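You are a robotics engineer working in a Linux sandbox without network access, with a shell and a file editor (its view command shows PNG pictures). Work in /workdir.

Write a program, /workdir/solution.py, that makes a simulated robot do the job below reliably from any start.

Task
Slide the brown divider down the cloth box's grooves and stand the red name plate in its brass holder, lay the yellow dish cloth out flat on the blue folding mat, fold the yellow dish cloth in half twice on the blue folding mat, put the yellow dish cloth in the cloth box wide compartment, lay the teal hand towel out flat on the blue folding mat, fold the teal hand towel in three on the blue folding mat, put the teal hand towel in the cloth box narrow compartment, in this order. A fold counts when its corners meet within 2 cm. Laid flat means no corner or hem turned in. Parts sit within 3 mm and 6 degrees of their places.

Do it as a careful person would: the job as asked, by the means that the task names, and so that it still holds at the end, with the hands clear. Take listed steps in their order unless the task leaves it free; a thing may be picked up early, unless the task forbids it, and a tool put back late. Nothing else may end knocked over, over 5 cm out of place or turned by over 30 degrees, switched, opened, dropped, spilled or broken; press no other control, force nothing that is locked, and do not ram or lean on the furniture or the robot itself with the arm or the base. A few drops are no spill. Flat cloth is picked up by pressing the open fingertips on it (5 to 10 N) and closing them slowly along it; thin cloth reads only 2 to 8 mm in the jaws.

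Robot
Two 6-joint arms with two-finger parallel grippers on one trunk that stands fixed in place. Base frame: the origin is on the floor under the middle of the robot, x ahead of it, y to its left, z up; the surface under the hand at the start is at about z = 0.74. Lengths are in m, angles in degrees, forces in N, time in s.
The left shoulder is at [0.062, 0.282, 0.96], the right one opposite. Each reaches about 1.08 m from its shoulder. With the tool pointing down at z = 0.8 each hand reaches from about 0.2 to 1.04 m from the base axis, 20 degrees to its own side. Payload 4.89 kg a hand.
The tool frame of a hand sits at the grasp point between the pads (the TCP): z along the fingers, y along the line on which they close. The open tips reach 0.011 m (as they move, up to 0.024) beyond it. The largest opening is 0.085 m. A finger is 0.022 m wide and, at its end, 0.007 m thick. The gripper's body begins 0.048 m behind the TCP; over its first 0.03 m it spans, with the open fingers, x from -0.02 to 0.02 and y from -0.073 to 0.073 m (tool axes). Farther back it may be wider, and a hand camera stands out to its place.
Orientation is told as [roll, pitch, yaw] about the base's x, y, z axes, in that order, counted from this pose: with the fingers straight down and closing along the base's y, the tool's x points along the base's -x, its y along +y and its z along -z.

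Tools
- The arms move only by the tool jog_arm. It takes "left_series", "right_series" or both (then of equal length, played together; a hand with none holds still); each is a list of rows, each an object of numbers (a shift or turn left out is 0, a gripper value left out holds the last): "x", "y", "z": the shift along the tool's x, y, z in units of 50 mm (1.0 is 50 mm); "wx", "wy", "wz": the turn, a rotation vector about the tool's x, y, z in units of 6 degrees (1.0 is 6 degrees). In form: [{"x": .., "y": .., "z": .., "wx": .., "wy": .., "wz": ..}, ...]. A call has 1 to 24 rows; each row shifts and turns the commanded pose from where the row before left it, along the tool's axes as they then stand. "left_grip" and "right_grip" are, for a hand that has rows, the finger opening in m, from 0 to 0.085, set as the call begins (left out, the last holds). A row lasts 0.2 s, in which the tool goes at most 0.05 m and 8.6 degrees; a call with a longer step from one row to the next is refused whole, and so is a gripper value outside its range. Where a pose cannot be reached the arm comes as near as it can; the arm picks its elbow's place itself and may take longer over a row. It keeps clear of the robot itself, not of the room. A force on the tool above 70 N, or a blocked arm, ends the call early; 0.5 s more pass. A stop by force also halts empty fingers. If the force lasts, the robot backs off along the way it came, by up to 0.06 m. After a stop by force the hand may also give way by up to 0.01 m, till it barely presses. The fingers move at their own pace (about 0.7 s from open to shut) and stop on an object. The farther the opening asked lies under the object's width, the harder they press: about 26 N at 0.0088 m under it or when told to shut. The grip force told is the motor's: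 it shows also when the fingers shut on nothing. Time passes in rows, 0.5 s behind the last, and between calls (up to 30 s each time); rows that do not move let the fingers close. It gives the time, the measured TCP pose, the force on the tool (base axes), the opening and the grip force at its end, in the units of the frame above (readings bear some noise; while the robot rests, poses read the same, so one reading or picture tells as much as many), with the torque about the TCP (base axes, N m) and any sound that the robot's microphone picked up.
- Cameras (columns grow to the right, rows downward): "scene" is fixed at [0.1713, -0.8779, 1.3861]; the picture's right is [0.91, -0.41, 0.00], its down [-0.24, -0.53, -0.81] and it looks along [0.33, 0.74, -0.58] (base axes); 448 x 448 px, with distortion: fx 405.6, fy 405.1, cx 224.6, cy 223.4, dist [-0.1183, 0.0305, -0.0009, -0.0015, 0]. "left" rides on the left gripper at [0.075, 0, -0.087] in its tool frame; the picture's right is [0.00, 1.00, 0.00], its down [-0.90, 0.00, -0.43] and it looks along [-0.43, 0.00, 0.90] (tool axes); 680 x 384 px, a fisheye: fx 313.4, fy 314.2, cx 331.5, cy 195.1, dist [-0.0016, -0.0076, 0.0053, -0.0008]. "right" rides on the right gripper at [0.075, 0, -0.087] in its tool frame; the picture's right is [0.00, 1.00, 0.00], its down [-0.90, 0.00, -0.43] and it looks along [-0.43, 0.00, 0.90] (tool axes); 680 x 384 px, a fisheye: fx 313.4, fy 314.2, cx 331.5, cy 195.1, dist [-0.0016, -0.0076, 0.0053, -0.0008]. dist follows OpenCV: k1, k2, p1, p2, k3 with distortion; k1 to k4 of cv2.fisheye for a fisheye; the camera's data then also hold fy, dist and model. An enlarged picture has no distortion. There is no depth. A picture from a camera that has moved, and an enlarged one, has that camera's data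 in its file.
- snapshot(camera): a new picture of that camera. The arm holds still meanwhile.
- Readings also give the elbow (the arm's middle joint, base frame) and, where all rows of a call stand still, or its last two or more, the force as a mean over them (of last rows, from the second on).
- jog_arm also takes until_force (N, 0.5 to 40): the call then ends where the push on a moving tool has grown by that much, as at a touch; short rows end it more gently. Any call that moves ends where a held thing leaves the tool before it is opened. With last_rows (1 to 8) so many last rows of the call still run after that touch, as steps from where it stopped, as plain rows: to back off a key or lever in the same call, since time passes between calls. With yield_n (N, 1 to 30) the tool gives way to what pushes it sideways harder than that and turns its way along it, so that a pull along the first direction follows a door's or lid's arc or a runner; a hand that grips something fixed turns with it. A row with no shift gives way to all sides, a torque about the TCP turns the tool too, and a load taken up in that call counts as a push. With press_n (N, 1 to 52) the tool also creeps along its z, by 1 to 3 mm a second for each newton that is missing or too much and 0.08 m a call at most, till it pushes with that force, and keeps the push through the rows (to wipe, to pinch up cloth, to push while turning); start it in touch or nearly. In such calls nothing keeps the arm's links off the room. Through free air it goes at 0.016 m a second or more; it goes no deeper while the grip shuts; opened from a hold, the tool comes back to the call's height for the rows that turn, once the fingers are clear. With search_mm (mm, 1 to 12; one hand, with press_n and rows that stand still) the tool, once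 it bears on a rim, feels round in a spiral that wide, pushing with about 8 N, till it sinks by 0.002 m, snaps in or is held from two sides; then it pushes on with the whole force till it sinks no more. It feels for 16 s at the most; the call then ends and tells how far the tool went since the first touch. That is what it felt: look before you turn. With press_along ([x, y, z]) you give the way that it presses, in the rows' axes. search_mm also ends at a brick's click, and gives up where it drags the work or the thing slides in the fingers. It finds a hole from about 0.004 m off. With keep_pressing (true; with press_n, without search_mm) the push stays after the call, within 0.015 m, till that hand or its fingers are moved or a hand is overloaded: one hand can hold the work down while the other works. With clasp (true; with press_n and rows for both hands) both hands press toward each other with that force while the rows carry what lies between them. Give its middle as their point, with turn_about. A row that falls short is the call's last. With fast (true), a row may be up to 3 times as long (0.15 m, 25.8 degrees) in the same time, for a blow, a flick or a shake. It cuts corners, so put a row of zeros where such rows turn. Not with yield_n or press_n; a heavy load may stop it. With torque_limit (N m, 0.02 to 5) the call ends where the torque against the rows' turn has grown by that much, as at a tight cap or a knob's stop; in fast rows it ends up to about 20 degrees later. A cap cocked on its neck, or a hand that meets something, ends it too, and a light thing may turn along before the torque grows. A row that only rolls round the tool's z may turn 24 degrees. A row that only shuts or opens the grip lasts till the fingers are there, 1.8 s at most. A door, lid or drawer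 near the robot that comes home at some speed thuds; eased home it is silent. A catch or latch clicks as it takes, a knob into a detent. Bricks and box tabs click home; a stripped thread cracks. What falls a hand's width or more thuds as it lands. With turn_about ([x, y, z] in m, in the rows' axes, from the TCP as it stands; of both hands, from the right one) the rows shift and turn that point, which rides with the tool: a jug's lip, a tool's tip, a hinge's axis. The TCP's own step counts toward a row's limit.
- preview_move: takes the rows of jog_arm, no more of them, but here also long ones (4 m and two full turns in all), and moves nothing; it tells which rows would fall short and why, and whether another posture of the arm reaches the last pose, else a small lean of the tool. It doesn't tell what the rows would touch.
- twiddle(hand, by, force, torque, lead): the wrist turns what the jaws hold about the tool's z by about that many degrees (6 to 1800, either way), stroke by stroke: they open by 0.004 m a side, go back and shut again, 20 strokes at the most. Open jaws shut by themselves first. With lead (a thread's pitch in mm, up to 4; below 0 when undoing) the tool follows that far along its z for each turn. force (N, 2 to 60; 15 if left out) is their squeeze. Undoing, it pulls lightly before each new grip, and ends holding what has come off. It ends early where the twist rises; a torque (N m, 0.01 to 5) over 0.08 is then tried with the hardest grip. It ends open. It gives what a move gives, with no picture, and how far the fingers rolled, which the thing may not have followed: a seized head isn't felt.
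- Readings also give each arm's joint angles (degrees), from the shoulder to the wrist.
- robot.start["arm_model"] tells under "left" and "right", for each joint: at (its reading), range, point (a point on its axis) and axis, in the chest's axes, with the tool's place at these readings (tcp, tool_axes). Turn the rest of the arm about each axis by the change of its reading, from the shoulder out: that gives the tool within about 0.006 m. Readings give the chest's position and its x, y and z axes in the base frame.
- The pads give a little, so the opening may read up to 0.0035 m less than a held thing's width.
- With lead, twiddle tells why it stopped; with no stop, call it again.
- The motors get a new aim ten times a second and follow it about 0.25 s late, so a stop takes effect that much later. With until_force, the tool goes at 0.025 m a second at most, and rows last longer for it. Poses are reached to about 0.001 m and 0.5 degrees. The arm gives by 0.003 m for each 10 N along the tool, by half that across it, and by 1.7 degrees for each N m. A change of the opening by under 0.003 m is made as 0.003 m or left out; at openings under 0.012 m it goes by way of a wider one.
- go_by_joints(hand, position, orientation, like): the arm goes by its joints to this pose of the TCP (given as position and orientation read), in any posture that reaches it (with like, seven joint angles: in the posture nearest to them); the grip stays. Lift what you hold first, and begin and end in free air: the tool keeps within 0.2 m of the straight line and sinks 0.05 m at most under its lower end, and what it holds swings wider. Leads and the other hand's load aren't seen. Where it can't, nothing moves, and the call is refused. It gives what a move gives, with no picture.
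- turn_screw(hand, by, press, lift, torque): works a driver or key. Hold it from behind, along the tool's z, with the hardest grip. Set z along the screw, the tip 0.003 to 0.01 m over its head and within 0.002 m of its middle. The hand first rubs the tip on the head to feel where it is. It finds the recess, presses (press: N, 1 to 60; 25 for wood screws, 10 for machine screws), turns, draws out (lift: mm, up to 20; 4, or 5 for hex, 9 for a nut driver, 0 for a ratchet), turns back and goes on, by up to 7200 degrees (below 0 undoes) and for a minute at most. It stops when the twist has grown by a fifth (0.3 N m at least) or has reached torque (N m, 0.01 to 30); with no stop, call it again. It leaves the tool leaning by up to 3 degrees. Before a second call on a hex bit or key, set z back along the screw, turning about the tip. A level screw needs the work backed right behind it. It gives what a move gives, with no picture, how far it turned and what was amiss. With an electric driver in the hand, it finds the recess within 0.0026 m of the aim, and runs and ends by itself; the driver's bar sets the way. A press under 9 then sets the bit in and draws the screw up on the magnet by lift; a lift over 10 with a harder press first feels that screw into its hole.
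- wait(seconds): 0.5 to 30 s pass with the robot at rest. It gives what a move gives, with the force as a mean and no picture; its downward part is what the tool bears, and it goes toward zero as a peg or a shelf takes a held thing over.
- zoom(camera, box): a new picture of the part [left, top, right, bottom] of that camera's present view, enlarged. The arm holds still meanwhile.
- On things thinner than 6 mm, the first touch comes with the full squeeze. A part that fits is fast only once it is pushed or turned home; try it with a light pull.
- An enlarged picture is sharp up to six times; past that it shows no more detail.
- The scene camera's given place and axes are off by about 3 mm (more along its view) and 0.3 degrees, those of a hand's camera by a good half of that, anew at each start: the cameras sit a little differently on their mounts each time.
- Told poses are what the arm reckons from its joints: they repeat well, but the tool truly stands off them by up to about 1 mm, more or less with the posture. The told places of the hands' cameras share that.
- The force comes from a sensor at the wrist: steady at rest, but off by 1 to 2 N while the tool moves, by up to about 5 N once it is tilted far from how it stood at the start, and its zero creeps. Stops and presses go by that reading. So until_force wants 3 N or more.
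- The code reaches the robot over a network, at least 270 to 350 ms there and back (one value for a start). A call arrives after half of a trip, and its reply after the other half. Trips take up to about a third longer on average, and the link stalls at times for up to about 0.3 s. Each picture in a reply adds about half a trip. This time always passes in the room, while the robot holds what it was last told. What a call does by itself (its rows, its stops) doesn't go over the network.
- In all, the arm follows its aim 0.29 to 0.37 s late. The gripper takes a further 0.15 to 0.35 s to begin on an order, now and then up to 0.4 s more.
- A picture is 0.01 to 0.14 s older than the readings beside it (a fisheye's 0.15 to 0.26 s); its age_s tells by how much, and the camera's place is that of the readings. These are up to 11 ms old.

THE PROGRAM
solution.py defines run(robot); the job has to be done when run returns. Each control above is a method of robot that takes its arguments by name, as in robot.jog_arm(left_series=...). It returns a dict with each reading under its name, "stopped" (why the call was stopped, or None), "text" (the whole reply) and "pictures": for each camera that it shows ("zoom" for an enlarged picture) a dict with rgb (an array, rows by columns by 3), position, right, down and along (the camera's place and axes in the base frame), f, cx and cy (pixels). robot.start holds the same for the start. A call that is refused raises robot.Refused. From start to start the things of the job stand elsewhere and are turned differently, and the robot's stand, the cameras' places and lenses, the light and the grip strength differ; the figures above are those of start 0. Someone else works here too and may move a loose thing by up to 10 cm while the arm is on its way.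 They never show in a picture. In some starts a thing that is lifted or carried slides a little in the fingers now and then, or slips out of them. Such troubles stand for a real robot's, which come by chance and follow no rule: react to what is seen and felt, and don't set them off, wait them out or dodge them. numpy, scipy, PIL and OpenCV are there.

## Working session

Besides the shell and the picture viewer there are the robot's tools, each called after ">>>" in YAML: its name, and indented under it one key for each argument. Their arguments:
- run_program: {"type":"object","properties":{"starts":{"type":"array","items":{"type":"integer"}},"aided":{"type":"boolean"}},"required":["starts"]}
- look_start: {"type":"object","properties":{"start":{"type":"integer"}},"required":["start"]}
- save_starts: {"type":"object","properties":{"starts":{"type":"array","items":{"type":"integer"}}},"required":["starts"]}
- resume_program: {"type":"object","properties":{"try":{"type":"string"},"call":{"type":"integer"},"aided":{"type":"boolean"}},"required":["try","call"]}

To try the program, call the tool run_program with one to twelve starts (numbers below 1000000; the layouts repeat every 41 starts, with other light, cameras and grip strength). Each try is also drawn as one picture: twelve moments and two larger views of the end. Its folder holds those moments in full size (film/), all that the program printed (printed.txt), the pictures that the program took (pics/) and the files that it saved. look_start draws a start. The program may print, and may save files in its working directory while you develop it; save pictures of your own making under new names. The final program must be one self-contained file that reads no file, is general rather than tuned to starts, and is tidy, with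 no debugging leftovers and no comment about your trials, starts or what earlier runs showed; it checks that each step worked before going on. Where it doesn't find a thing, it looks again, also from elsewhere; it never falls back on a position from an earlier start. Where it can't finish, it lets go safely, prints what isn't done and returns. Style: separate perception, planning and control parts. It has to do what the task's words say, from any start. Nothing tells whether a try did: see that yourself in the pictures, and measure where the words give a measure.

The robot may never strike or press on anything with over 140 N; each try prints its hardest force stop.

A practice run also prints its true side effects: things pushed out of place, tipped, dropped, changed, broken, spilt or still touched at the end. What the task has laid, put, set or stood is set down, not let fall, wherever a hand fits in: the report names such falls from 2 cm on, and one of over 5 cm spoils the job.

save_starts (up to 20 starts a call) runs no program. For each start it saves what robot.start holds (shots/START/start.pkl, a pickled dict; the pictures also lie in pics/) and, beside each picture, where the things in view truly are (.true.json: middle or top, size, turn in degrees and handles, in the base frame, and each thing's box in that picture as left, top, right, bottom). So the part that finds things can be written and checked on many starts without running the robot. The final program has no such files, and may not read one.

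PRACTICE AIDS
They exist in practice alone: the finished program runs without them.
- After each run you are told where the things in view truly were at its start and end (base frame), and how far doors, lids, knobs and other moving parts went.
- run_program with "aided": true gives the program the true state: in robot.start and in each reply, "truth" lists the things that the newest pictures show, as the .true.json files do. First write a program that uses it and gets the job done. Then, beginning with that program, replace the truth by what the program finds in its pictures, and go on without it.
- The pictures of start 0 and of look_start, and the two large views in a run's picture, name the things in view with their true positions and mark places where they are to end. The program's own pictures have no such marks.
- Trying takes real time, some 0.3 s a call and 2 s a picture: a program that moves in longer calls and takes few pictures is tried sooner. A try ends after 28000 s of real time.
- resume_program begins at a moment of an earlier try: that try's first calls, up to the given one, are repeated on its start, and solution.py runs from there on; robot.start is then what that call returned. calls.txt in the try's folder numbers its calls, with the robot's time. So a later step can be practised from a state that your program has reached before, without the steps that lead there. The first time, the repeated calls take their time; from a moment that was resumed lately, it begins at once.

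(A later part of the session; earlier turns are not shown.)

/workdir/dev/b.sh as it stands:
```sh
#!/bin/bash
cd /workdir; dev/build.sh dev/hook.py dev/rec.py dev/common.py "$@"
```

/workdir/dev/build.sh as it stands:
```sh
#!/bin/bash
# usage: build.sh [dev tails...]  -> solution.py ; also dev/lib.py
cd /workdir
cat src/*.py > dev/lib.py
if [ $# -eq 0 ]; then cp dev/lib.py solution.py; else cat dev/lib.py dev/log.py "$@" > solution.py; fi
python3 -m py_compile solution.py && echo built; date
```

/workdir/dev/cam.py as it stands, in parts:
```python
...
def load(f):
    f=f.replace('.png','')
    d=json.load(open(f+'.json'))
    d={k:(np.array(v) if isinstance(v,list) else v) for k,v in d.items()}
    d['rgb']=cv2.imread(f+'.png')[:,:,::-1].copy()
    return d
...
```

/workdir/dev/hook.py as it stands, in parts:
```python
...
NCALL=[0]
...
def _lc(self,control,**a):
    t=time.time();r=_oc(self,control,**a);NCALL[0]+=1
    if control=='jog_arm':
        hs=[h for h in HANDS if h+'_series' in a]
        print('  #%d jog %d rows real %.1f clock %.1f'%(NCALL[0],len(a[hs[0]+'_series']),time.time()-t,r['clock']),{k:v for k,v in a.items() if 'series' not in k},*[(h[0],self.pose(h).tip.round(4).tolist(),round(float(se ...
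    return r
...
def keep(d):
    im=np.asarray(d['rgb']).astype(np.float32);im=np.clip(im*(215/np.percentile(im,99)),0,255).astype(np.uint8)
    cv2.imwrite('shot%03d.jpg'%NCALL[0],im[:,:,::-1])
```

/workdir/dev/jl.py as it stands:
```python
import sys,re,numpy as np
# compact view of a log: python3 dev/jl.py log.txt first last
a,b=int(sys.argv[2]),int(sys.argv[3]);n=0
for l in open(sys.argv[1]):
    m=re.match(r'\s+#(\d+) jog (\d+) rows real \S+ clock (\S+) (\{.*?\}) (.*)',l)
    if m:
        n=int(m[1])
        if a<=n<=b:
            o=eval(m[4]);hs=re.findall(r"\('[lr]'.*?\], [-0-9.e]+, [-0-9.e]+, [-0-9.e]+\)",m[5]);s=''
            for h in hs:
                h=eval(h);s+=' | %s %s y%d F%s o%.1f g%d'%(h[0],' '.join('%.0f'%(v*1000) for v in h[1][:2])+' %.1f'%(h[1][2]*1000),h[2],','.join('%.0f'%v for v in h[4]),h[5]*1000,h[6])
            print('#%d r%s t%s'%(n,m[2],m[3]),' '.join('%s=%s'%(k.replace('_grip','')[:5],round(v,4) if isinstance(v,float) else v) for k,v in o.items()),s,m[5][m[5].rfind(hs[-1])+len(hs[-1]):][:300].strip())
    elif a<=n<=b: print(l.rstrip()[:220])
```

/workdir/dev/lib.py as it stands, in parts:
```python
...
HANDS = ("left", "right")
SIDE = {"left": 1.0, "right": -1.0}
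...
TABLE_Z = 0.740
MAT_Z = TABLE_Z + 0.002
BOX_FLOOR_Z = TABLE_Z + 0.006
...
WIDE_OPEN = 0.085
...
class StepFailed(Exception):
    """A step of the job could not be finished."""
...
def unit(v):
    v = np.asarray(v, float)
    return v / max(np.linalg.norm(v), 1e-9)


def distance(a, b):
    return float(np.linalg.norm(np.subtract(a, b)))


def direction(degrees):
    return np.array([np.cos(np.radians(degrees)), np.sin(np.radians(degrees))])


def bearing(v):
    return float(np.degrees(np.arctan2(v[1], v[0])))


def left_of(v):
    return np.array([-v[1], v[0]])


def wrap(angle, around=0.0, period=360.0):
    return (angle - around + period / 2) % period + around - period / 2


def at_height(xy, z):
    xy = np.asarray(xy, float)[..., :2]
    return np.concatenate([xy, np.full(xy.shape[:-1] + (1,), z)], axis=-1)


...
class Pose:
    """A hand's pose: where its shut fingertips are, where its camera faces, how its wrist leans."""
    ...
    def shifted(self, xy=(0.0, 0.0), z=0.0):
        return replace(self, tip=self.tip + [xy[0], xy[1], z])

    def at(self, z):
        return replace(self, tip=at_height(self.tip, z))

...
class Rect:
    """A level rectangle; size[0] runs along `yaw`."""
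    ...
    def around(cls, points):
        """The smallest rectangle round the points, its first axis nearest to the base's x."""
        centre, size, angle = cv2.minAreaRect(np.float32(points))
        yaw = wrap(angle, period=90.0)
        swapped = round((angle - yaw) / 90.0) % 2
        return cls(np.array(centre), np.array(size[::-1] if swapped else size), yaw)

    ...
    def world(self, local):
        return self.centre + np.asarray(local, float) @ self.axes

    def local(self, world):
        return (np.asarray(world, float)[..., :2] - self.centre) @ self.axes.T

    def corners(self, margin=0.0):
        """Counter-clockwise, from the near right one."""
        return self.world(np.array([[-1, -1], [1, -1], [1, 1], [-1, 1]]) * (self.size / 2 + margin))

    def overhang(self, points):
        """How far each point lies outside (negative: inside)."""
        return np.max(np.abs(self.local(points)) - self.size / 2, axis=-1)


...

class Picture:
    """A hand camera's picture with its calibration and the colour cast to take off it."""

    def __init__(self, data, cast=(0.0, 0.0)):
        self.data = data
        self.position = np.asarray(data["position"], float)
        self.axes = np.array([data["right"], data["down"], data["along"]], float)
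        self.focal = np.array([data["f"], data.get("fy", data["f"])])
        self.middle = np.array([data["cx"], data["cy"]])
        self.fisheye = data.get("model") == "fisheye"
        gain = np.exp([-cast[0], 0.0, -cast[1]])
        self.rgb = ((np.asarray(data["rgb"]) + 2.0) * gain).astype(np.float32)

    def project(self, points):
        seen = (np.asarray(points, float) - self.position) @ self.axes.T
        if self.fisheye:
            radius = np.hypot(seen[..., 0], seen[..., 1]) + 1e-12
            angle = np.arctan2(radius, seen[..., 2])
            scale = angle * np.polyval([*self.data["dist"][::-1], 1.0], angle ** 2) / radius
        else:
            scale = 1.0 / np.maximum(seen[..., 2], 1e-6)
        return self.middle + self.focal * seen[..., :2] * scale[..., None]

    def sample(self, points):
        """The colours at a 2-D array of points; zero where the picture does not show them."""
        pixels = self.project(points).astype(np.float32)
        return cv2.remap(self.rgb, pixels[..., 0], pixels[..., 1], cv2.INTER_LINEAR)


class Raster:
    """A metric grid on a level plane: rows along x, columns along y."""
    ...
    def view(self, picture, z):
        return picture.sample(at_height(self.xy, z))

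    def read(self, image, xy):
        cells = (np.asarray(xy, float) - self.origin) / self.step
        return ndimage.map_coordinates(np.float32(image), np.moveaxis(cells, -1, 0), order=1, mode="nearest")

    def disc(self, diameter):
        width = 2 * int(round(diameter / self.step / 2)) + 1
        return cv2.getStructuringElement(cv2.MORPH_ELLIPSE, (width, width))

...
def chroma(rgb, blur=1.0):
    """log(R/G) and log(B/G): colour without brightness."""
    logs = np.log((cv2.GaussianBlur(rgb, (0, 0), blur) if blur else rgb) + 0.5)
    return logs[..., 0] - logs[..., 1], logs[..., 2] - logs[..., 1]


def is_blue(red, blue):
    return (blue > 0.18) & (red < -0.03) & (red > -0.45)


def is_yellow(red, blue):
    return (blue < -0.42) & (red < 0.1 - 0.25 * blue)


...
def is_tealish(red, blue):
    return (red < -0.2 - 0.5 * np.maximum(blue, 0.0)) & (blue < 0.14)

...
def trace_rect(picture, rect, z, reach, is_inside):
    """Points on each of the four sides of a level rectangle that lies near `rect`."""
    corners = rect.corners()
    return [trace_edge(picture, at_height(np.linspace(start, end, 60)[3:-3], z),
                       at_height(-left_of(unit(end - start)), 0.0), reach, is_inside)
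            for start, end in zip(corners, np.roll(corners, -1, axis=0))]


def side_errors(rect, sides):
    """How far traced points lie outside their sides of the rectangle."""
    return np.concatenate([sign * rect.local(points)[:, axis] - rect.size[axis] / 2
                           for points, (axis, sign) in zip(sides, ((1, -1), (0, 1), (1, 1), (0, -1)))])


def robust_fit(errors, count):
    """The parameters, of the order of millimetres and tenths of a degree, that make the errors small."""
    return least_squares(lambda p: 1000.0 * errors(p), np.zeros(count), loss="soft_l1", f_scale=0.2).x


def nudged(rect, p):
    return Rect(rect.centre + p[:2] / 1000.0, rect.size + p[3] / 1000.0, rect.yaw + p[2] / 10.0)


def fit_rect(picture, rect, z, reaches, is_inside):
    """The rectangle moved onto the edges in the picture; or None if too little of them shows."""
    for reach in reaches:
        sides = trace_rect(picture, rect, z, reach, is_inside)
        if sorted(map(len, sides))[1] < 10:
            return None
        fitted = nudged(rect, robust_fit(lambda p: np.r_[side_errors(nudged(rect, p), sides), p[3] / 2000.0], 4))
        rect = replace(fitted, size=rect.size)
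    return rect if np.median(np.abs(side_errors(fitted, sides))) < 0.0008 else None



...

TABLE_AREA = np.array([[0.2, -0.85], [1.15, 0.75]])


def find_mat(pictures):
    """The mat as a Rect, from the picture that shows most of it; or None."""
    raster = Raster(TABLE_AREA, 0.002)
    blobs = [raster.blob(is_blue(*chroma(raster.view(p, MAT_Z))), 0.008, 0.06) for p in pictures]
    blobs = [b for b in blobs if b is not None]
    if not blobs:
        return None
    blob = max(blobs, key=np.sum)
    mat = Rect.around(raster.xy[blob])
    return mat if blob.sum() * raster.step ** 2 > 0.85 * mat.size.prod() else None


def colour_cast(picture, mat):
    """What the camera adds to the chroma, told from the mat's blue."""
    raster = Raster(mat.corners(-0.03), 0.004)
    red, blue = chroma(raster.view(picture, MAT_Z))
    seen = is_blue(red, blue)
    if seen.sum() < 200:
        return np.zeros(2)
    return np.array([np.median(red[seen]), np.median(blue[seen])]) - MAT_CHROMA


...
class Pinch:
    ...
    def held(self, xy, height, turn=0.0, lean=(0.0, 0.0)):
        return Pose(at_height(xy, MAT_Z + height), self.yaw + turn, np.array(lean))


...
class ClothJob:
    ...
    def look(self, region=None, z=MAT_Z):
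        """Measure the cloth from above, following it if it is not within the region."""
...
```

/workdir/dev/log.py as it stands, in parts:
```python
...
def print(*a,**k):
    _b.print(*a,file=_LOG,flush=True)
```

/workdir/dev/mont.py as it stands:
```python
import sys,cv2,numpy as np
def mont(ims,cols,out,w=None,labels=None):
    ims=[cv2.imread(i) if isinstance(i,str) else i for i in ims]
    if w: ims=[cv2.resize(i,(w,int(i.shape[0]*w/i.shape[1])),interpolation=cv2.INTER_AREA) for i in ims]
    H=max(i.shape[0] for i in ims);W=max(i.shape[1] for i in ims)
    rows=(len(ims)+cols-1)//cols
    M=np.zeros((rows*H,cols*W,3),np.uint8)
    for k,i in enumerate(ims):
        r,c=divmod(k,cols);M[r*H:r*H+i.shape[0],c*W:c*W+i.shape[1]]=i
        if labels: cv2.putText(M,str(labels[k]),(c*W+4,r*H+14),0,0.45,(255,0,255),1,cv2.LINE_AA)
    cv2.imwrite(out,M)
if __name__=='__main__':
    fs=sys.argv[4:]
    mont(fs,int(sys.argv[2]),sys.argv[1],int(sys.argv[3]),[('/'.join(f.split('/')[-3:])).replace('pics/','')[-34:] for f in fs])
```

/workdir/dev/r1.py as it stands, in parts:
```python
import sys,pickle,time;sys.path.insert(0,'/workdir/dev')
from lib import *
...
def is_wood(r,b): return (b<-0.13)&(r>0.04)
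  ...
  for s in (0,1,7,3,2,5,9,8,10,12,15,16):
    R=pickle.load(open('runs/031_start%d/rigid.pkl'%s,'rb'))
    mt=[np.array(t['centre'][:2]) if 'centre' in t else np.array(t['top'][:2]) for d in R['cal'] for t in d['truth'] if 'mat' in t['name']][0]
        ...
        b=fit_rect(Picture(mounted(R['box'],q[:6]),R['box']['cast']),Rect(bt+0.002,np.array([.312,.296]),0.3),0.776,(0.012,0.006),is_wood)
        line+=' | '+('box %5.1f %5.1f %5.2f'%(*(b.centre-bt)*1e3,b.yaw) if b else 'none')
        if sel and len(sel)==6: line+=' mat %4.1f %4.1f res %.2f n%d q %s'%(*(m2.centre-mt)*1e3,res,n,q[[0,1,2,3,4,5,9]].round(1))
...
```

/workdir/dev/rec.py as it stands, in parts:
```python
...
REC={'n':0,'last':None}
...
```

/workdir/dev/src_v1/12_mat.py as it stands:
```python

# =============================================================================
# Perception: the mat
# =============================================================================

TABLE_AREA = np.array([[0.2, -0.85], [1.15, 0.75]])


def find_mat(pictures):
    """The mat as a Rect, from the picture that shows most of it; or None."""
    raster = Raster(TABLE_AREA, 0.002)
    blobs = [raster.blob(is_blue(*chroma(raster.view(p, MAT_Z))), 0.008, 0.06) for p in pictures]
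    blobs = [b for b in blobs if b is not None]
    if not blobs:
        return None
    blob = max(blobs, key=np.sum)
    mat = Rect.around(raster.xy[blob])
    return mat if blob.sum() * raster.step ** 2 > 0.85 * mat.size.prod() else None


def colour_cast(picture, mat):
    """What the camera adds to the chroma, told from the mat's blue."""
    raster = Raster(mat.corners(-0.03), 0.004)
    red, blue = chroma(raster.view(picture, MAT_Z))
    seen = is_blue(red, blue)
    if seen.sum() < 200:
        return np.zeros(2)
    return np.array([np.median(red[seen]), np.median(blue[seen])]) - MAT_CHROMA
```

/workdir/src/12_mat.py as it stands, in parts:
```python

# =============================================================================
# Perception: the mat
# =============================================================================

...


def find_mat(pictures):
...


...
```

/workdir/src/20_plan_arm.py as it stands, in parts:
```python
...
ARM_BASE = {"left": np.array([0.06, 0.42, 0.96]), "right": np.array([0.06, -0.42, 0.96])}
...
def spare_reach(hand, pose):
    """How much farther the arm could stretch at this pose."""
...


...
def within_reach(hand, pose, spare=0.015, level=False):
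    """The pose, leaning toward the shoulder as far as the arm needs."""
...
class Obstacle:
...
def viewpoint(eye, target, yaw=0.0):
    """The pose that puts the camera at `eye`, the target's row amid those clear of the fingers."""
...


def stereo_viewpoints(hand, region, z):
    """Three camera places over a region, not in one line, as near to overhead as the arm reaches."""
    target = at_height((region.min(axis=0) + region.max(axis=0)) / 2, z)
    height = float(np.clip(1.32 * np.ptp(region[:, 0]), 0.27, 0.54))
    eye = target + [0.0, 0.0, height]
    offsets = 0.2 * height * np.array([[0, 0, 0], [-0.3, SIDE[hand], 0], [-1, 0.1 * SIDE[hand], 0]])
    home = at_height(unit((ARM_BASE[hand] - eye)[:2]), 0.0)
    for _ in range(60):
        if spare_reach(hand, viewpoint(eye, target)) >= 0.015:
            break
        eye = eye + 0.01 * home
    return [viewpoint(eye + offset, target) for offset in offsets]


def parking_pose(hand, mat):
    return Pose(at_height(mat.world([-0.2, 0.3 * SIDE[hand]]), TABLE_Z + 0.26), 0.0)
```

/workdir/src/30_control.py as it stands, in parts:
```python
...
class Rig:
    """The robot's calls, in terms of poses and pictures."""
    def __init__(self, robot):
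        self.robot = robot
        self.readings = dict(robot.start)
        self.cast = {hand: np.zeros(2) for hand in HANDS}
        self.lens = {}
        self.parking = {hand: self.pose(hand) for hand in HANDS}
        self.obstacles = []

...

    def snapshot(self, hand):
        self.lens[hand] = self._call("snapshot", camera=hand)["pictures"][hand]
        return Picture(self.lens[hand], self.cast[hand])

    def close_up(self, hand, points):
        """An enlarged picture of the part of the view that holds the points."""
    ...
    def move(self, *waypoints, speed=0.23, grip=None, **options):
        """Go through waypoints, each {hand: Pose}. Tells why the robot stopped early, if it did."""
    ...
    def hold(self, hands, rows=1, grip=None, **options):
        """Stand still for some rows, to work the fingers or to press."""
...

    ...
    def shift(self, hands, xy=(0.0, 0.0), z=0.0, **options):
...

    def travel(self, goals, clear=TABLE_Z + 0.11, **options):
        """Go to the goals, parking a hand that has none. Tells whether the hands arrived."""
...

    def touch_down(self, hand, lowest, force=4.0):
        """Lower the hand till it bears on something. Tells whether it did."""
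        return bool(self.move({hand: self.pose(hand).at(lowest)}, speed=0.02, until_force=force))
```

```bash
cd /workdir && python3 - <<'E'
import re
def sub(f,a,b,n=1):
    s=open(f).read();assert a in s,(f,a);open(f,'w').write(s.replace(a,b) if n==0 else s.replace(a,b,n))
sub('src/10_camera.py','''class Picture:
    """A hand camera's picture with its calibration and the colour cast to take off it."""

    def __init__(self, data, cast=(0.0, 0.0)):
        self.data = data
        self.position = np.asarray(data["position"], float)
        self.axes = np.array([data["right"], data["down"], data["along"]], float)
''','''def camera_place(data, mount):
    """A camera's position and axes, set right by how it sits on its mount (mm and tenths of a degree)."""
    axes = np.array([data["right"], data["down"], data["along"]], float)
    return data["position"] + mount[:3] @ axes / 1000.0, cv2.Rodrigues(np.radians(mount[3:]) / 10.0)[0] @ axes


class Picture:
    """A hand camera's picture, with the camera's colour cast and mounting error taken off."""

    def __init__(self, data, cast=(0.0, 0.0), mount=(0.0,) * 6):
        self.data = data
        self.position, self.axes = camera_place(data, mount)
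''')
sub('src/10_camera.py','''def is_yellow(red, blue):''','''def is_wood(red, blue):
    return (blue < -0.13) & (red > 0.04)


def is_brown(red, blue):
    return (red > 0.2) & (red < 0.62) & (blue < -0.05) & (red > 0.06 - 0.62 * blue)


def is_red(red, blue):
    return (red > 0.65) & (blue > -0.4)


def is_yellow(red, blue):''')
sub('src/11_edges.py','''def nudged(rect, p):
    return Rect(rect.centre + p[:2] / 1000.0, rect.size + p[3] / 1000.0, rect.yaw + p[2] / 10.0)
''','''def nudged(rect, x, y, turn, growth=0.0):
    return Rect(rect.centre + np.array([x, y]) / 1000.0, rect.size * (1.0 + growth / 300.0), rect.yaw + turn / 10.0)
''')
s=open('src/11_edges.py').read()
s=s[:s.index('def fit_rect')]+'''def fit_top(picture, rect, z, reaches, is_inside):
    """The top of a block, moved from `rect` onto the block's outline in the picture; or None."""
    for reach in reaches:
        facing = side_errors(rect, [picture.position[None]] * 4) > 0.0
        sides = [points[:0] if hidden else points
                 for points, hidden in zip(trace_rect(picture, rect, z, reach, is_inside), facing)]
        if sorted(map(len, sides))[1] < 10:
            return None
        fitted = nudged(rect, *robust_fit(lambda p: np.r_[side_errors(nudged(rect, *p), sides), p[3] / 2000.0], 4))
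        rect = replace(fitted, size=rect.size)
    close = np.median(np.abs(side_errors(fitted, sides))) < 0.0008 and distance(fitted.size, rect.size) < 0.008
    return rect if close else None


'''
open('src/11_edges.py','w').write(s)
sub('src/12_mat.py','''TABLE_AREA = np.array([[0.2, -0.85], [1.15, 0.75]])
''','''TABLE_AREA = np.array([[0.2, -0.85], [1.15, 0.75]])
MAT_SIZE = np.array([0.35, 0.37])
''')
s=open('src/12_mat.py').read()
a=s.index('def find_mat');b=s.index('def colour_cast')
s=s[:a]+'''def spot_mat(picture):
    """The mat as a Rect; or None unless the picture shows all of it."""
    raster = Raster(TABLE_AREA, 0.002)
    blob = raster.blob(is_blue(*chroma(raster.view(picture, MAT_Z))), 0.008, 0.8 * MAT_SIZE.prod())
    if blob is None:
        return None
    mat = Rect.around(raster.xy[blob])
    return replace(mat, size=MAT_SIZE) if distance(mat.size, MAT_SIZE) < 0.02 else None


def table_top(mat):
    """The part of the table round the mat on which things can lie."""
    return Rect(mat.world([0.11, -0.05]), np.array([0.59, 1.2]), mat.yaw)


def mounting_error(pictures, mat):
    """How a camera sits on its mount and where the mat is, such that its edges agree in all the pictures."""
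    sights = []
    for picture in pictures:
        rays = [points - picture.position for points in trace_rect(picture, mat, MAT_Z, 0.012, is_blue)]
        sights.append([ray[np.linalg.norm(ray[:, :2], axis=1) < -1.3 * ray[:, 2]] @ picture.axes.T for ray in rays])

    def errors(p):
        found = [p[:6] / 3000.0]
        for picture, sight in zip(pictures, sights):
            eye, axes = camera_place(picture.data, p[:6])
            rays = [side @ axes for side in sight]
            found.append(side_errors(nudged(mat, *p[6:]), [eye + ray * (MAT_Z - eye[2]) / ray[:, 2:] for ray in rays]))
        return np.concatenate(found)

    best = robust_fit(errors, 9)
    return best[:6], nudged(mat, *best[6:])


'''+s[b:]
open('src/12_mat.py','w').write(s.rstrip('\n')+'\n\n\n')
E
cat > src/13_parts.py <<'E'
# =============================================================================
# Perception: the box and its parts
# =============================================================================

BOX_SIZE, BOX_WALL, BOX_RIM_Z = np.array([0.312, 0.296]), 0.006, TABLE_Z + 0.036
PART_THICKNESS = 0.006


@dataclass(frozen=True)
class Part:
    """A board that stands on edge, as high in its rest as in its seat in the box."""
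    name: str
    length: float
    height: float
    colour: object
    seat_offset: float        # ahead of the middle of the box

    @property
    def top(self):
        return BOX_FLOOR_Z + self.height

    def standing(self, centre, yaw):
        return Rect(centre, np.array([PART_THICKNESS, self.length]), yaw)

    def seat(self, box):
        return self.standing(box.world([self.seat_offset, 0.0]), box.yaw)


DIVIDER = Part("brown divider", 0.282, 0.045, is_brown, -0.0335)
NAME_PLATE = Part("red name plate", 0.06, 0.07, is_red, 0.1635)


def compartment(box, wide):
    """The floor of the box on one side of the divider."""
    sign = 1.0 if wide else -1.0
    ends = DIVIDER.seat_offset + sign * PART_THICKNESS / 2, sign * (BOX_SIZE[0] / 2 - BOX_WALL)
    return Rect(box.world([np.mean(ends), 0.0]), np.array([np.ptp(ends), BOX_SIZE[1] - 2 * BOX_WALL]), box.yaw)


def spot_box(picture, mat):
    """The box's rim, roughly; or None."""
    table = table_top(mat)
    raster = Raster(table.corners(), 0.003)
    colours = chroma(raster.view(picture, BOX_RIM_Z))
    coloured = is_wood(*colours) | is_yellow(*colours) | is_tealish(*colours)
    coloured &= mat.overhang(raster.xy) > -0.1
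    coloured = ndimage.binary_fill_holes(cv2.morphologyEx(np.uint8(coloured), cv2.MORPH_CLOSE, raster.disc(0.006)))
    wood = raster.blob(is_wood(*colours) & (colours[1] > -0.42), 0.006, 0.004)
    if wood is None:
        return None
    middle = Rect.around(raster.xy[wood]).centre
    blob = raster.blob(coloured & (np.linalg.norm(raster.xy - middle, axis=-1) < 0.3), 0.09, 0.6 * BOX_SIZE.prod())
    return None if blob is None else replace(Rect.around(raster.xy[blob]), size=BOX_SIZE)


def measure_box(picture, rough):
    return fit_top(picture, rough, BOX_RIM_Z, (0.024, 0.012, 0.006), is_wood)


def box_stayed(picture, box):
    """Whether what shows of the box's rim is where it was measured."""
    errors = side_errors(box, trace_rect(picture, box, BOX_RIM_Z, 0.012, is_wood))
    return np.sum(np.abs(errors) < 0.003) > max(15, 0.6 * len(errors))


def spot_part(part, picture, mat):
    """The top edge of a standing part, roughly; or None."""
    raster = Raster(table_top(mat).corners(), 0.001)
    mask = cv2.morphologyEx(np.uint8(part.colour(*chroma(raster.view(picture, part.top)))), cv2.MORPH_CLOSE, raster.disc(0.002))
    count, labels = cv2.connectedComponents(cv2.morphologyEx(mask, cv2.MORPH_OPEN, raster.disc(0.004)))
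    for label in np.argsort(-np.bincount(labels.ravel())[1:])[:6] + 1:
        points = raster.xy[labels == label]
        hull = cv2.convexHull(np.float32(points))
        hull = cv2.approxPolyDP(hull, 0.002, True)[:, 0]
        edges = [(start, end) for start, end in zip(hull, np.roll(hull, -1, axis=0))
                 if abs(distance(start, end) / part.length - 1.0) < 0.2 and abs(unit(end - start)[1]) > 0.6]
        if edges:
            start, end = max(edges, key=lambda edge: distance(np.mean(edge, axis=0), picture.position[:2]))
            along = unit(end - start)
            inward = left_of(along) * np.sign(left_of(along) @ (points.mean(axis=0) - start))
            extent = (points[(points - start) @ inward < PART_THICKNESS] - start) @ along
            middle = start + (extent.min() + extent.max()) / 2 * along + PART_THICKNESS / 2 * inward
            return part.standing(middle, wrap(bearing(inward), period=180.0))
    return None


def measure_part(part, picture, rough):
    return fit_top(picture, rough, part.top, (0.012, 0.006, 0.004), part.colour)


def part_stayed(part, picture, place):
    """Whether what shows of the part's top edge is where it was measured."""
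    colours = picture.sample(at_height(place.world(np.linspace([0.0, -0.45], [0.0, 0.45], 40) * part.length), part.top)[None])
    return np.sum(part.colour(*chroma(colours, 0))) > 0.5 * np.sum(colours.min(axis=-1) > 0.0)

E
dev/build.sh >/dev/null; cat > dev/r3.py <<'E'
import sys,pickle,time;sys.path.insert(0,'/workdir/dev')
from lib import *
for s in (0,1,7,3,2,5,9,8,10,12,15,16):
    R=pickle.load(open('runs/031_start%d/rigid.pkl'%s,'rb'));t0=time.time()
    mat=Rect(R['mat'][0],np.array([.35,.37]),R['mat'][2])
    m,mat=mounting_error([Picture(R['cal'][k],R['cal'][k]['cast']) for k in (1,3,5)],mat)
    P=lambda d:Picture(d,d['cast'],m)
    rb=spot_box(P(R['box']),mat);b=measure_box(P(R['box']),rb)
    line='%2d box rough %s %.1f stay %s moved %s'%(s,((rb.centre-b.centre)*1e3).round(),rb.yaw,[int(box_stayed(P(R['cal'][k]),b)) for k in (1,3,5)],[int(box_stayed(P(R['cal'][k]),replace(b,centre=b.centre+0.007))) for k in (1,3,5)])
    for part in (DIVIDER,NAME_PLATE):
        t=[t for t in R['rest']['truth'] if t['name']==part.name][0]
        r=spot_part(part,P(R['rest']),mat);f=r and measure_part(part,P(R['rest']),r)
        for q in (r,f): line+=' | '+('%5.1f %5.1f %5.2f'%(*(q.centre-t['centre'][:2])*1e3,q.yaw-t['yaw']-90) if q else 'none')
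    print(line,'%.1fs'%(time.time()-t0))
E
python3 dev/r3.py
```

```text
 0 box rough [5. 0.] 0.0 stay [0, 1, 1] moved [0, 0, 0] |   0.0   1.6  0.10 |   1.4   1.5 -0.12 |   0.7   1.1 -1.27 |   1.6   0.9 -0.14 0.9s
 1 box rough [6. 1.] 0.0 stay [0, 1, 1] moved [0, 0, 0] |  -1.2   1.6 -0.41 |  -0.1   1.6 -0.09 |  -0.6   1.7 -1.76 |   0.7   1.8  0.09 0.8s
 7 box rough [8. 0.] 0.0 stay [0, 1, 1] moved [0, 0, 0] |  -0.4  -0.6  0.19 |   0.3  -0.8  0.10 |  -1.3  -0.6 -0.88 |   0.6  -0.4 -0.07 0.7s
 3 box rough [7. 1.] 0.0 stay [1, 1, 1] moved [0, 0, 0] |  -2.0   1.5  0.86 |  -0.7   1.5  0.58 |  -2.8   1.0  0.99 | none 0.7s
 2 box rough [7. 0.] 0.0 stay [0, 1, 1] moved [0, 0, 0] |  -1.5   0.5 -0.21 |  -0.2   0.3  0.06 |  -1.5   1.0  0.12 | none 0.6s
 5 box rough [6. 1.] 0.0 stay [1, 1, 1] moved [0, 0, 0] |   0.1   1.9  0.10 |   0.9   1.8  0.14 |  -0.6   2.6  2.01 | none 0.7s
 9 box rough [ 5. -0.] 0.0 stay [1, 1, 1] moved [0, 0, 0] |  -0.2  -1.6  0.57 |   0.4  -1.6  0.53 |  -0.4  -1.6  0.72 | none 0.6s
 8 box rough [7. 1.] 0.0 stay [1, 1, 1] moved [0, 0, 0] |  -2.4  -1.0  0.05 |  -0.4  -1.0 -0.05 |  -2.0  -0.2  0.88 | none 0.6s
10 box rough [6. 1.] 0.0 stay [0, 1, 1] moved [0, 0, 0] | -21.6   5.9  0.69 | none |   0.2   2.4  0.09 | none 0.6s
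12 box rough [5. 0.] 0.0 stay [0, 1, 1] moved [0, 0, 0] |  -0.4   0.1  0.57 |   1.0   0.2  0.27 |  -1.0  -0.1  0.87 | none 0.7s
15 box rough [8. 0.] 0.0 stay [1, 1, 1] moved [0, 0, 0] |  -1.0  -2.9 -0.50 |  -0.2  -2.8 -0.52 | none | none 0.6s
16 box rough [7. 0.] 0.0 stay [0, 0, 1] moved [0, 0, 0] | -14.6   1.9  0.49 | none |   0.1   0.2 -1.70 | none 0.7s
```

```bash
cd /workdir && cat > dev/r4.py <<'E'
import sys,pickle,time;sys.path.insert(0,'/workdir/dev')
from lib import *
from mont import mont
ims=[]
for s in (0,3,9,10,15,16):
    R=pickle.load(open('runs/031_start%d/rigid.pkl'%s,'rb'));p=Picture(R['rest'],R['rest']['cast']);line='%d'%s
    for part in (DIVIDER,NAME_PLATE):
        t=[t for t in R['rest']['truth'] if t['name']==part.name][0];r=part.standing(np.array(t['centre'][:2]),t['yaw']+90)
        for x,z in ((0,part.top),(-0.003,part.top-0.006)):
            c=p.sample(at_height(r.world(np.linspace([x,-.4*part.length],[x,.4*part.length],40)),z)[None]);ch=np.array(chroma(c,0)).reshape(2,-1)
            line+=' | %s %s±%.2f'%(c.mean((0,1)).round().astype(int),ch.mean(1).round(2),ch.std(1).max())
    c=r.centre-[0.03,0];ra=Raster([c-[.07,.09],c+[.07,.09]],0.0006);v=ra.view(p,0.80);ch=chroma(v,0)
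    im=np.clip(v*2,0,255).astype(np.uint8)[:,:,::-1];m=np.zeros_like(im);m[is_brown(*ch)]=(0,255,0);m[is_red(*ch)]=(0,0,255);ims.append(np.vstack([im,m]));print(line)
mont(ims,6,'/tmp/m.png')
E
python3 dev/r4.py
```

```text
0 | [81 57 42] [ 0.35 -0.3 ]±0.03 | [63 46 37] [ 0.31 -0.21]±0.04 | [108  38  36] [ 1.03 -0.06]±0.04 | [84 17 11] [ 1.56 -0.42]±0.16
3 | [71 54 42] [ 0.28 -0.27]±0.13 | [66 49 40] [ 0.29 -0.2 ]±0.04 | [92 51 50] [ 0.6  -0.01]±0.07 | [75 19 12] [ 1.39 -0.4 ]±0.18
9 | [66 46 34] [ 0.35 -0.3 ]±0.07 | [51 37 30] [ 0.31 -0.21]±0.03 | [85 35 33] [ 0.89 -0.04]±0.05 | [67 11  7] [ 1.75 -0.4 ]±0.11
10 | [85 60 45] [ 0.35 -0.29]±0.04 | [67 47 36] [ 0.35 -0.27]±0.03 | [119  46  42] [ 0.94 -0.08]±0.05 | [90 17 11] [ 1.67 -0.44]±0.09
15 | [69 48 35] [ 0.36 -0.31]±0.03 | [56 41 33] [ 0.31 -0.21]±0.03 | [91 31 30] [ 1.05 -0.06]±0.03 | [73 16 10] [ 1.53 -0.43]±0.14
16 | [82 58 44] [ 0.34 -0.29]±0.03 | [67 50 39] [ 0.3  -0.23]±0.06 | [109  39  36] [ 1.03 -0.08]±0.04 | [82 14  9] [ 1.72 -0.44]±0.10
```

View /tmp/m.png

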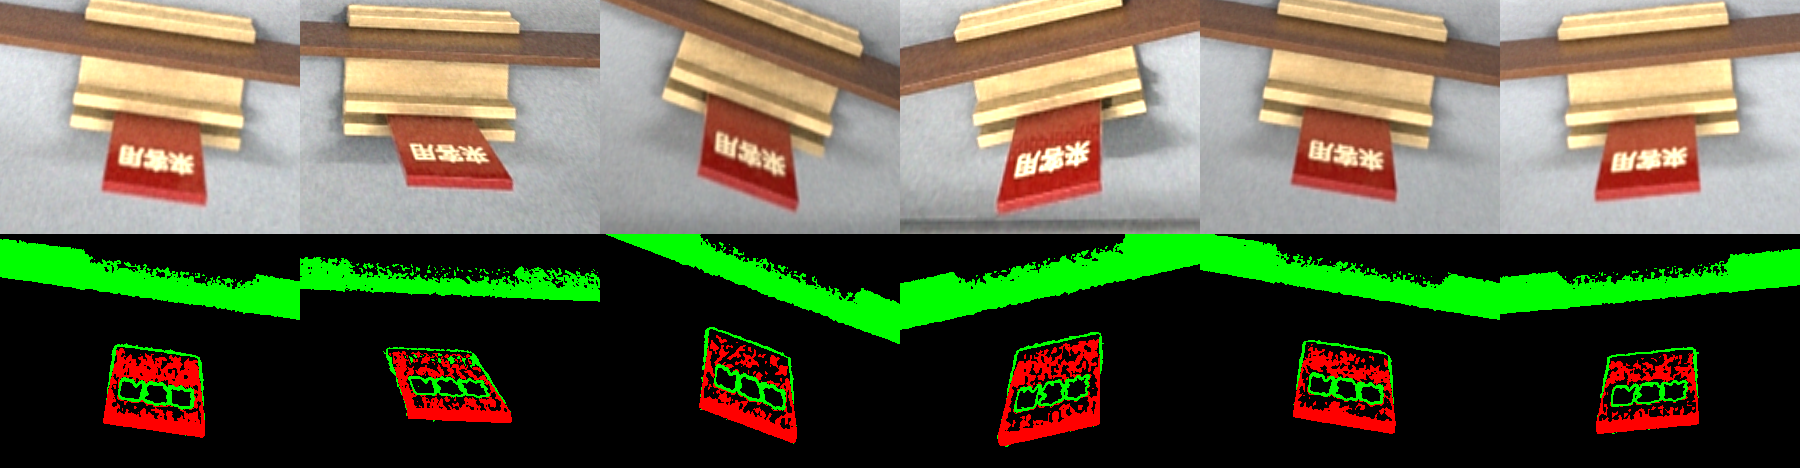

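```bash
cd /workdir && cat > dev/ed.py <<'E'
def sub(f,a,b,n=1):
    f='/workdir/src/'+f;s=open(f).read();assert a in s,(f,a);open(f,'w').write(s.replace(a,b) if n==0 else s.replace(a,b,n))
def cut(f,a,b,new):
    "replace from marker a up to (not including) marker b (None: to the end)"
    f='/workdir/src/'+f;s=open(f).read();i=s.index(a);j=len(s) if b is None else s.index(b,i+1);open(f,'w').write(s[:i]+new+s[j:])
E
python3 - <<'E'
import sys;sys.path.insert(0,'dev')
from ed import *
sub('10_camera.py','return (red > 0.65) & (blue > -0.4)','return red > 0.62 + 0.8 * np.maximum(-blue, 0.0)')
cut('13_parts.py','def spot_part','def measure_part','''def spot_part(part, picture, mat):
    """The top edge of a standing part seen from the robot's side, roughly; or None."""
    raster = Raster(table_top(mat).corners(), 0.001)
    mask = np.uint8(part.colour(*chroma(raster.view(picture, part.top))))
    blob = raster.blob(cv2.morphologyEx(mask, cv2.MORPH_CLOSE, raster.disc(0.002)), 0.004, 0.003 * part.length)
    if blob is None:
        return None

    def far_strip(yaw):
        depth = raster.xy[blob] @ direction(yaw)
        return raster.xy[blob][depth > np.percentile(depth, 99.5) - 0.004]

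    yaw = max(np.arange(-50.0, 50.0, 0.5), key=lambda yaw: len(far_strip(yaw)))
    frame = part.standing(np.zeros(2), yaw)
    strip = frame.local(far_strip(yaw))
    if abs(np.ptp(strip[:, 1]) - part.length) > 0.014:
        return None
    return part.standing(frame.world((strip.min(axis=0) + strip.max(axis=0)) / 2), yaw)


''')
cut('20_plan_arm.py','def stereo_viewpoints','def parking_pose','''def reachable_eye(hand, eye, target, back=None):
    """The camera's place, drawn back toward the shoulder (or along `back`) as far as the arm needs."""
    back = at_height(unit((ARM_BASE[hand] - eye)[:2] if back is None else back), 0.0)
    for _ in range(60):
        if spare_reach(hand, viewpoint(eye, target)) >= 0.015:
            break
        eye = eye + 0.01 * back
    return eye


def overhead_viewpoint(hand, target, height):
    return viewpoint(reachable_eye(hand, target + [-0.02, 0.0, height], target), target)


def stereo_viewpoints(hand, region, z):
    """Three camera places over a region, not in one line, as near to overhead as the arm reaches."""
    target = at_height((region.min(axis=0) + region.max(axis=0)) / 2, z)
    height = float(np.clip(1.32 * np.ptp(region[:, 0]), 0.27, 0.54))
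    eye = reachable_eye(hand, target + [0.0, 0.0, height], target)
    offsets = 0.2 * height * np.array([[0, 0, 0], [-0.3, SIDE[hand], 0], [-1, 0.1 * SIDE[hand], 0]])
    return [viewpoint(eye + offset, target) for offset in offsets]


def nearer_hand(xy):
    return "left" if xy[1] > 0.0 else "right"


def lookouts(likely):
    """Hands and poses from which to search the table, beginning over the likely place."""
    for xy in (likely, (0.62, 0.1), (0.62, -0.2), (0.6, 0.3), (0.6, -0.45), (0.48, 0.02), (0.75, -0.05)):
        yield nearer_hand(xy), overhead_viewpoint(nearer_hand(xy), at_height(xy, TABLE_Z), 0.52)


def calibration_poses(mat):
    """Both hands over the mat's sides, their cameras facing three ways in turn."""
    return [{hand: Pose(at_height(mat.world([-0.06, 0.17 * SIDE[hand]]), TABLE_Z + 0.21), yaw) for hand in HANDS}
            for yaw in (-90.0, 0.0, 90.0)]


def room_obstacles(mat):
    """The wall behind the table and the cupboard to its left."""
    return [Obstacle(Rect(mat.world(centre), np.array(size), 0.0), 2.0)
            for centre, size in (((0.6, 0.0), (0.4, 3.0)), ((0.3, 0.835), (0.8, 0.6)))]


def box_obstacles(box):
    walls = [Rect(box.world(way * (box.size - BOX_WALL) / 2), np.where(way, BOX_WALL, box.size), box.yaw)
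             for way in np.array([[1, 0], [-1, 0], [0, 1], [0, -1]])]
    return ([Obstacle(wall, BOX_RIM_Z) for wall in walls]
            + [Obstacle(part.seat(box), part.top) for part in (DIVIDER, NAME_PLATE)])


''')
sub('30_control.py','''        self.lens = {}
''','''        self.mount = {hand: np.zeros(6) for hand in HANDS}
        self.lens = {}
''')
sub('30_control.py','self.cast[hand])','self.cast[hand], self.mount[hand])',0)
sub('30_control.py','''    def snapshot(self''','''    def torque(self, hand):
        return np.array(self.readings[hand + "_ft_torque"], float)

    def snapshot(self''')
cut('30_control.py','    def touch_down',None,'''    def touch_down(self, hand, goal, force):
        """Go slowly toward the goal till the hand bears on something. Tells how far above the goal it stays."""
        self.move({hand: goal}, speed=0.02, until_force=force)
        return self.pose(hand).tip[2] - goal.tip[2]


''')
E
cat > src/22_plan_parts.py <<'E'


# =============================================================================
# Planning: the divider and the name plate
# =============================================================================

FITTING_HAND = "right"
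CARRYING_LIFT = 0.075                 # of a part above where it stands; clears the box and the divider


@dataclass
class Grasp:
    """A hold on a part from above: how the hand is turned and leans against it, and the width it takes."""
    part: Part
    turn: float
    lean: float
    width: float
    depth: float

    @property
    def opening(self):
        return self.width + 0.02

    def pose(self, place, lift=0.0):
        yaw = place.yaw + self.turn
        return Pose(at_height(place.centre, self.part.top - self.depth + lift), yaw, self.lean * direction(yaw))


def plan_grasp(part, places):
    """A long part is held by its faces, a short one by its edges, the hand leaning no more than its reach asks."""
    by_edges = part.length < WIDE_OPEN - 0.02
    for lean in sorted(np.arange(-30.0, 31.0), key=abs):
        grasps = ([Grasp(part, 0.0, lean, part.length, 0.03)] if by_edges
                  else [Grasp(part, turn, lean, PART_THICKNESS, 0.021) for turn in (-90.0, 90.0)])
        for grasp in grasps:
            if all(spare_reach(FITTING_HAND, grasp.pose(place, lift)) > 0.008
                   for place in places for lift in (0.0, CARRYING_LIFT)):
                return grasp
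    raise StepFailed(f"the {part.name} or its place is out of reach")


def part_viewpoint(part, place):
    """A view of a part's top edge from a little in front of its face."""
    target = at_height(place.centre, part.top)
    eye = at_height(place.world([-0.08, 0.0]), part.top + 0.24)
    return viewpoint(reachable_eye(FITTING_HAND, eye, target, -place.axes[0]), target)


def pressing_poses(part, place):
    """Shut fingertips on the part's top edge: near both ends of a long part, on the middle of a short one."""
    offsets = (0.0,) if part.length < 0.1 else (-0.3 * part.length, 0.3 * part.length)
    return [within_reach(FITTING_HAND, Pose(at_height(place.world([0.0, y]), part.top), place.yaw), spare=0.008)
            for y in offsets]


E
cat > src/31_part_hands.py <<'E'
SEATING_FORCE = 8.0


class PartHand:
    """Picking up a part and feeling it into its seat."""

    def __init__(self, rig, grasp):
        self.rig, self.grasp, self.hand = rig, grasp, FITTING_HAND

    def holding(self):
        return -0.0042 < self.rig.opening(self.hand) - self.grasp.width < 0.003

    def hover(self, place):
        grasp = self.grasp
        return self.rig.travel({self.hand: grasp.pose(place, grasp.depth + 0.015)}, grip=grasp.opening)

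    def pick_up(self, place):
        """From over the part, take it and draw it straight up. Tells whether it is held."""
        rig, hand, grasp = self.rig, self.hand, self.grasp
        if rig.touch_down(hand, grasp.pose(place), 5.0) < 0.004:
            rig.hold([hand], grip=max(grasp.width - 0.015, 0.0))
        if self.holding():
            rig.move({hand: grasp.pose(place, CARRYING_LIFT)}, speed=0.1)
        if not self.holding():
            self.let_go()
        return self.holding()

    def carry_over(self, place, lift=CARRYING_LIFT):
        goal = self.grasp.pose(place, lift)
        self.rig.move({self.hand: self.rig.pose(self.hand).at(goal.tip[2])}, {self.hand: goal}, speed=0.2)
        return self.holding()

    def insert(self, seat):
        """Lower the part stage by stage; where it catches, lift it and shift it off the catch."""
        rig, hand, grasp = self.rig, self.hand, self.grasp
        rim = BOX_RIM_Z - BOX_FLOOR_Z
        along = 0.0
        for across in (0.0, 0.0, 0.0, 0.003, -0.003, 0.003, -0.003, 0.006, -0.006):
            aim = replace(seat, centre=seat.world([across, along]))
            if not self.carry_over(aim, rim + 0.02):
                return False
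            force, torque = rig.force(hand), rig.torque(hand)
            for lift in rim - np.array([0.004, 0.011, 0.018]):
                short = rig.touch_down(hand, grasp.pose(aim, lift), 4.0)
                tipping = (rig.torque(hand) - torque)[:2] @ seat.axes[0]
                if short > 0.0025 or rig.force(hand)[2] - force[2] > 3.0 or abs(tipping) > 0.1:
                    along -= 0.0015 * np.sign(tipping) * (abs(tipping) > 0.08)
                    break
            else:
                rig.touch_down(hand, grasp.pose(aim, -0.004), SEATING_FORCE)
                return True
        return False

    def let_go(self):
        rig, hand = self.rig, self.hand
        rig.hold([hand], grip=self.grasp.opening)
        rig.shift([hand], z=self.grasp.depth + 0.015, speed=0.08)

    def press_home(self, poses):
        """Push on the part's top edge. Tells how far above its seated height it was felt at most."""
        heights = []
        for pose in poses:
            self.rig.travel({self.hand: pose.shifted(z=0.02)}, clear=pose.tip[2] + 0.02, grip=0.0)
            heights.append(self.rig.touch_down(self.hand, pose.shifted(z=-0.005), SEATING_FORCE) - 0.005)
        return max(heights)


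E
cat > src/40_bench.py <<'E'
# =============================================================================
# The job
# =============================================================================


class Bench:
    """What is known of the work place, and looking for things on it."""

    def __init__(self, rig):
        self.rig = rig
        self.mat = self.box = None

    def search(self, name, likely, spot):
        """Look from one place after another till `spot` finds the thing in a hand's picture."""
        for hand, pose in lookouts(likely):
            self.rig.travel({hand: pose})
            found = spot(hand, self.rig.snapshot(hand))
            if found is not None:
                return found
        raise StepFailed(f"the {name} is not to be seen")

    def survey(self):
        """Find the mat and tune both hand cameras by its colour and its edges."""
        rig = self.rig
        ahead = np.mean([rig.pose(hand).tip[:2] for hand in HANDS], axis=0)
        self.mat = self.search("blue folding mat", ahead, lambda _, picture: spot_mat(picture))
        rig.parking = {hand: parking_pose(hand, self.mat) for hand in HANDS}
        rig.obstacles = room_obstacles(self.mat)
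        pictures = {hand: [] for hand in HANDS}
        for poses in calibration_poses(self.mat):
            rig.travel(poses)
            for hand in HANDS:
                pictures[hand].append(rig.snapshot(hand))
        for hand in HANDS:
            rig.cast[hand] = colour_cast(pictures[hand][1], self.mat)
            balanced = [Picture(picture.data, rig.cast[hand]) for picture in pictures[hand]]
            rig.mount[hand], self.mat = mounting_error(balanced, self.mat)

    def find_box(self):
        rig = self.rig

        def measure(_, picture):
            rough = spot_box(picture, self.mat)
            if rough is None:
                return None
            rig.travel({FITTING_HAND: overhead_viewpoint(FITTING_HAND, at_height(rough.centre, TABLE_Z), 0.5)})
            return measure_box(rig.close_up(FITTING_HAND, at_height(rough.corners(0.03), BOX_RIM_Z)), rough)

        beside_mat = self.mat.world([0.0, -(MAT_SIZE[1] + BOX_SIZE[1]) / 2])
        self.box = self.search("cloth box", beside_mat if self.box is None else self.box.centre, measure)
        rig.obstacles = room_obstacles(self.mat) + box_obstacles(self.box)
        return self.box

    def find_part(self, part, likely):
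        """Where a part stands, measured from close by."""
        rig = self.rig

        def measure(_, picture):
            rough = spot_part(part, picture, self.mat)
            if rough is None:
                return None
            rig.travel({FITTING_HAND: part_viewpoint(part, rough)})
            return measure_part(part, rig.close_up(FITTING_HAND, at_height(rough.corners(0.02), part.top)), rough)

        return self.search(part.name, likely, measure)


E
cat > src/41_job_parts.py <<'E'
class PartJob:
    """Takes a part from where it stands and fits it into the box."""

    def __init__(self, bench, part):
        self.bench, self.rig, self.part = bench, bench.rig, part

    def fit(self):
        bench, part = self.bench, self.part
        likely = bench.mat.world([MAT_SIZE[0] / 2, -0.1])
        for _ in range(5):
            seat = part.seat(bench.find_box())
            place = bench.find_part(part, likely)
            hand = PartHand(self.rig, plan_grasp(part, [place, seat]))
            if np.abs(seat.local(place.corners()) - seat.local(seat.corners())).max() < 0.003:
                if hand.press_home(pressing_poses(part, place)) < 0.002:
                    return
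            likely = seat.centre if self.transfer(hand, place) else place.centre
        raise StepFailed(f"the {part.name} does not sit in its place")

    def transfer(self, hand, place):
        """One try at it; neither the part nor the box is taken to be where it was without a last look."""
        bench, rig, part = self.bench, self.rig, self.part
        if not (hand.hover(place) and part_stayed(part, rig.snapshot(hand.hand), place) and hand.pick_up(place)):
            return False
        for _ in range(3):
            seat = part.seat(bench.box)
            if hand.carry_over(seat) and box_stayed(rig.snapshot(hand.hand), bench.box) and hand.insert(seat):
                hand.let_go()
                return True
            if not hand.holding():
                hand.let_go()
                return False
            bench.find_box()
        raise StepFailed(f"the {part.name} does not go into its place")


E
cat > dev/t18.py <<'E'
def rel(rig,what):
    T=REC.setdefault('T',{})
    return {k:(v.get('centre'),v.get('yaw'),v.get('tilt')) for k,v in T.items() if k in what}
_ins=PartHand.insert
def _i2(self,seat):
    keep(self.rig.snapshot('right').data);print('INSERT',seat);r=_ins(self,seat);print('INSERTED',r);return r
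PartHand.insert=_i2
def _logged(n):
    f=globals()[n]
    def g(*a):
        r=f(*a);print('SEE',n,getattr(a[0],'name',''),r if not isinstance(r,Rect) else (r.centre.round(4),round(r.yaw,2)))
        if r is None or r is False or r is np.False_:
            p=[p for p in a if isinstance(p,Picture)][0];pickle.dump((n,p.data,{h:(REC['rig'].cast[h],REC['rig'].mount[h]) for h in HANDS},[(q.centre,q.size,q.yaw) for q in a if isinstance(q,Rect)]),open('miss%03d.pkl'%NCALL[0],'wb'))
        return r
    globals()[n]=g
for _n in 'spot_mat spot_box measure_box box_stayed spot_part measure_part part_stayed'.split(): _logged(_n)
@guarded
def run(robot):
    rig=Rig(robot);bench=Bench(rig);bench.survey()
    for part in (DIVIDER,NAME_PLATE): PartJob(bench,part).fit();print('DONE',part.name)
    rig.travel({})
E
sed -i "s|round(float(np.array(r\[h+'_ft_torque'\])@self.pose(h).axes\[:,0\]),3)|round(float(r[h+'_ft_torque'][0]),3)|" dev/hook.py
sed -i "s|o%.1f g%d'%|o%.1f g%d T%.2f'%|; s|h\[5\]\*1000,h\[6\])|h[5]*1000,h[6],h[7])|" dev/jl.py
dev/b.sh dev/t18.py; python3 dev/r3.py | cut -c1-3,56-200
```

```text
built
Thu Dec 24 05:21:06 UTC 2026
 0  |   2.3   1.3  0.00 |   1.4   1.5 -0.12 |   2.2   0.7  0.00 |   1.7   0.9 -0.13 2.5s
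 1  |   1.0   1.8  0.00 |  -0.1   1.6 -0.10 |   1.3   1.8  0.00 |   0.7   1.8  0.14 2.5s
 7  |   1.1  -0.5  0.00 |   0.3  -0.8  0.10 |   1.3  -0.5 -0.50 |   0.7  -0.4 -0.10 2.4s
 3  |  -0.0   1.5  0.50 |  -0.7   1.5  0.58 |  -0.3   1.9  0.00 | none 1.9s
 2  |   0.4   0.6  0.00 |  -0.2   0.3  0.06 |   0.9   1.1  0.00 | none 2.0s
 5  |   1.9   1.5  0.00 |   0.9   1.8  0.14 |   1.4   2.3  0.00 | none 2.2s
 9 0] |   1.3  -2.0  0.50 |   0.4  -1.6  0.53 |   0.8  -1.7  0.50 | none 2.2s
 8  |   0.1  -1.4  0.00 |  -0.4  -1.0 -0.05 |   1.0  -0.5 -0.50 | none 2.2s
10  |   2.5   3.1  0.50 |   1.6   2.5  0.43 |   2.8   2.6  1.00 | none 2.4s
12  |   2.1  -0.3  0.50 |   1.0   0.2  0.27 |   1.6  -0.3  0.50 | none 2.3s
15  |   0.7  -3.2 -0.50 |  -0.2  -2.8 -0.52 |   0.4  -3.1 -0.50 |  -0.1  -2.6 -0.47 2.4s
16  |   2.8   0.8  0.50 |   1.9   0.3  0.48 |   1.9   0.2  0.00 | none 2.4s
```

```bash
cd /workdir && python3 - <<'E'
import sys;sys.path.insert(0,'dev')
from ed import *
sub('13_parts.py','''        return None

    def far_strip(yaw):
        depth = raster.xy[blob] @ direction(yaw)
        return raster.xy[blob][depth''','''        return None
    points = raster.xy[blob]

    def far_strip(yaw):
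        depth = points @ direction(yaw)
        return points[depth''')
E
dev/b.sh dev/t18.py
```

```text
built
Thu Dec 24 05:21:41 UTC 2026
```

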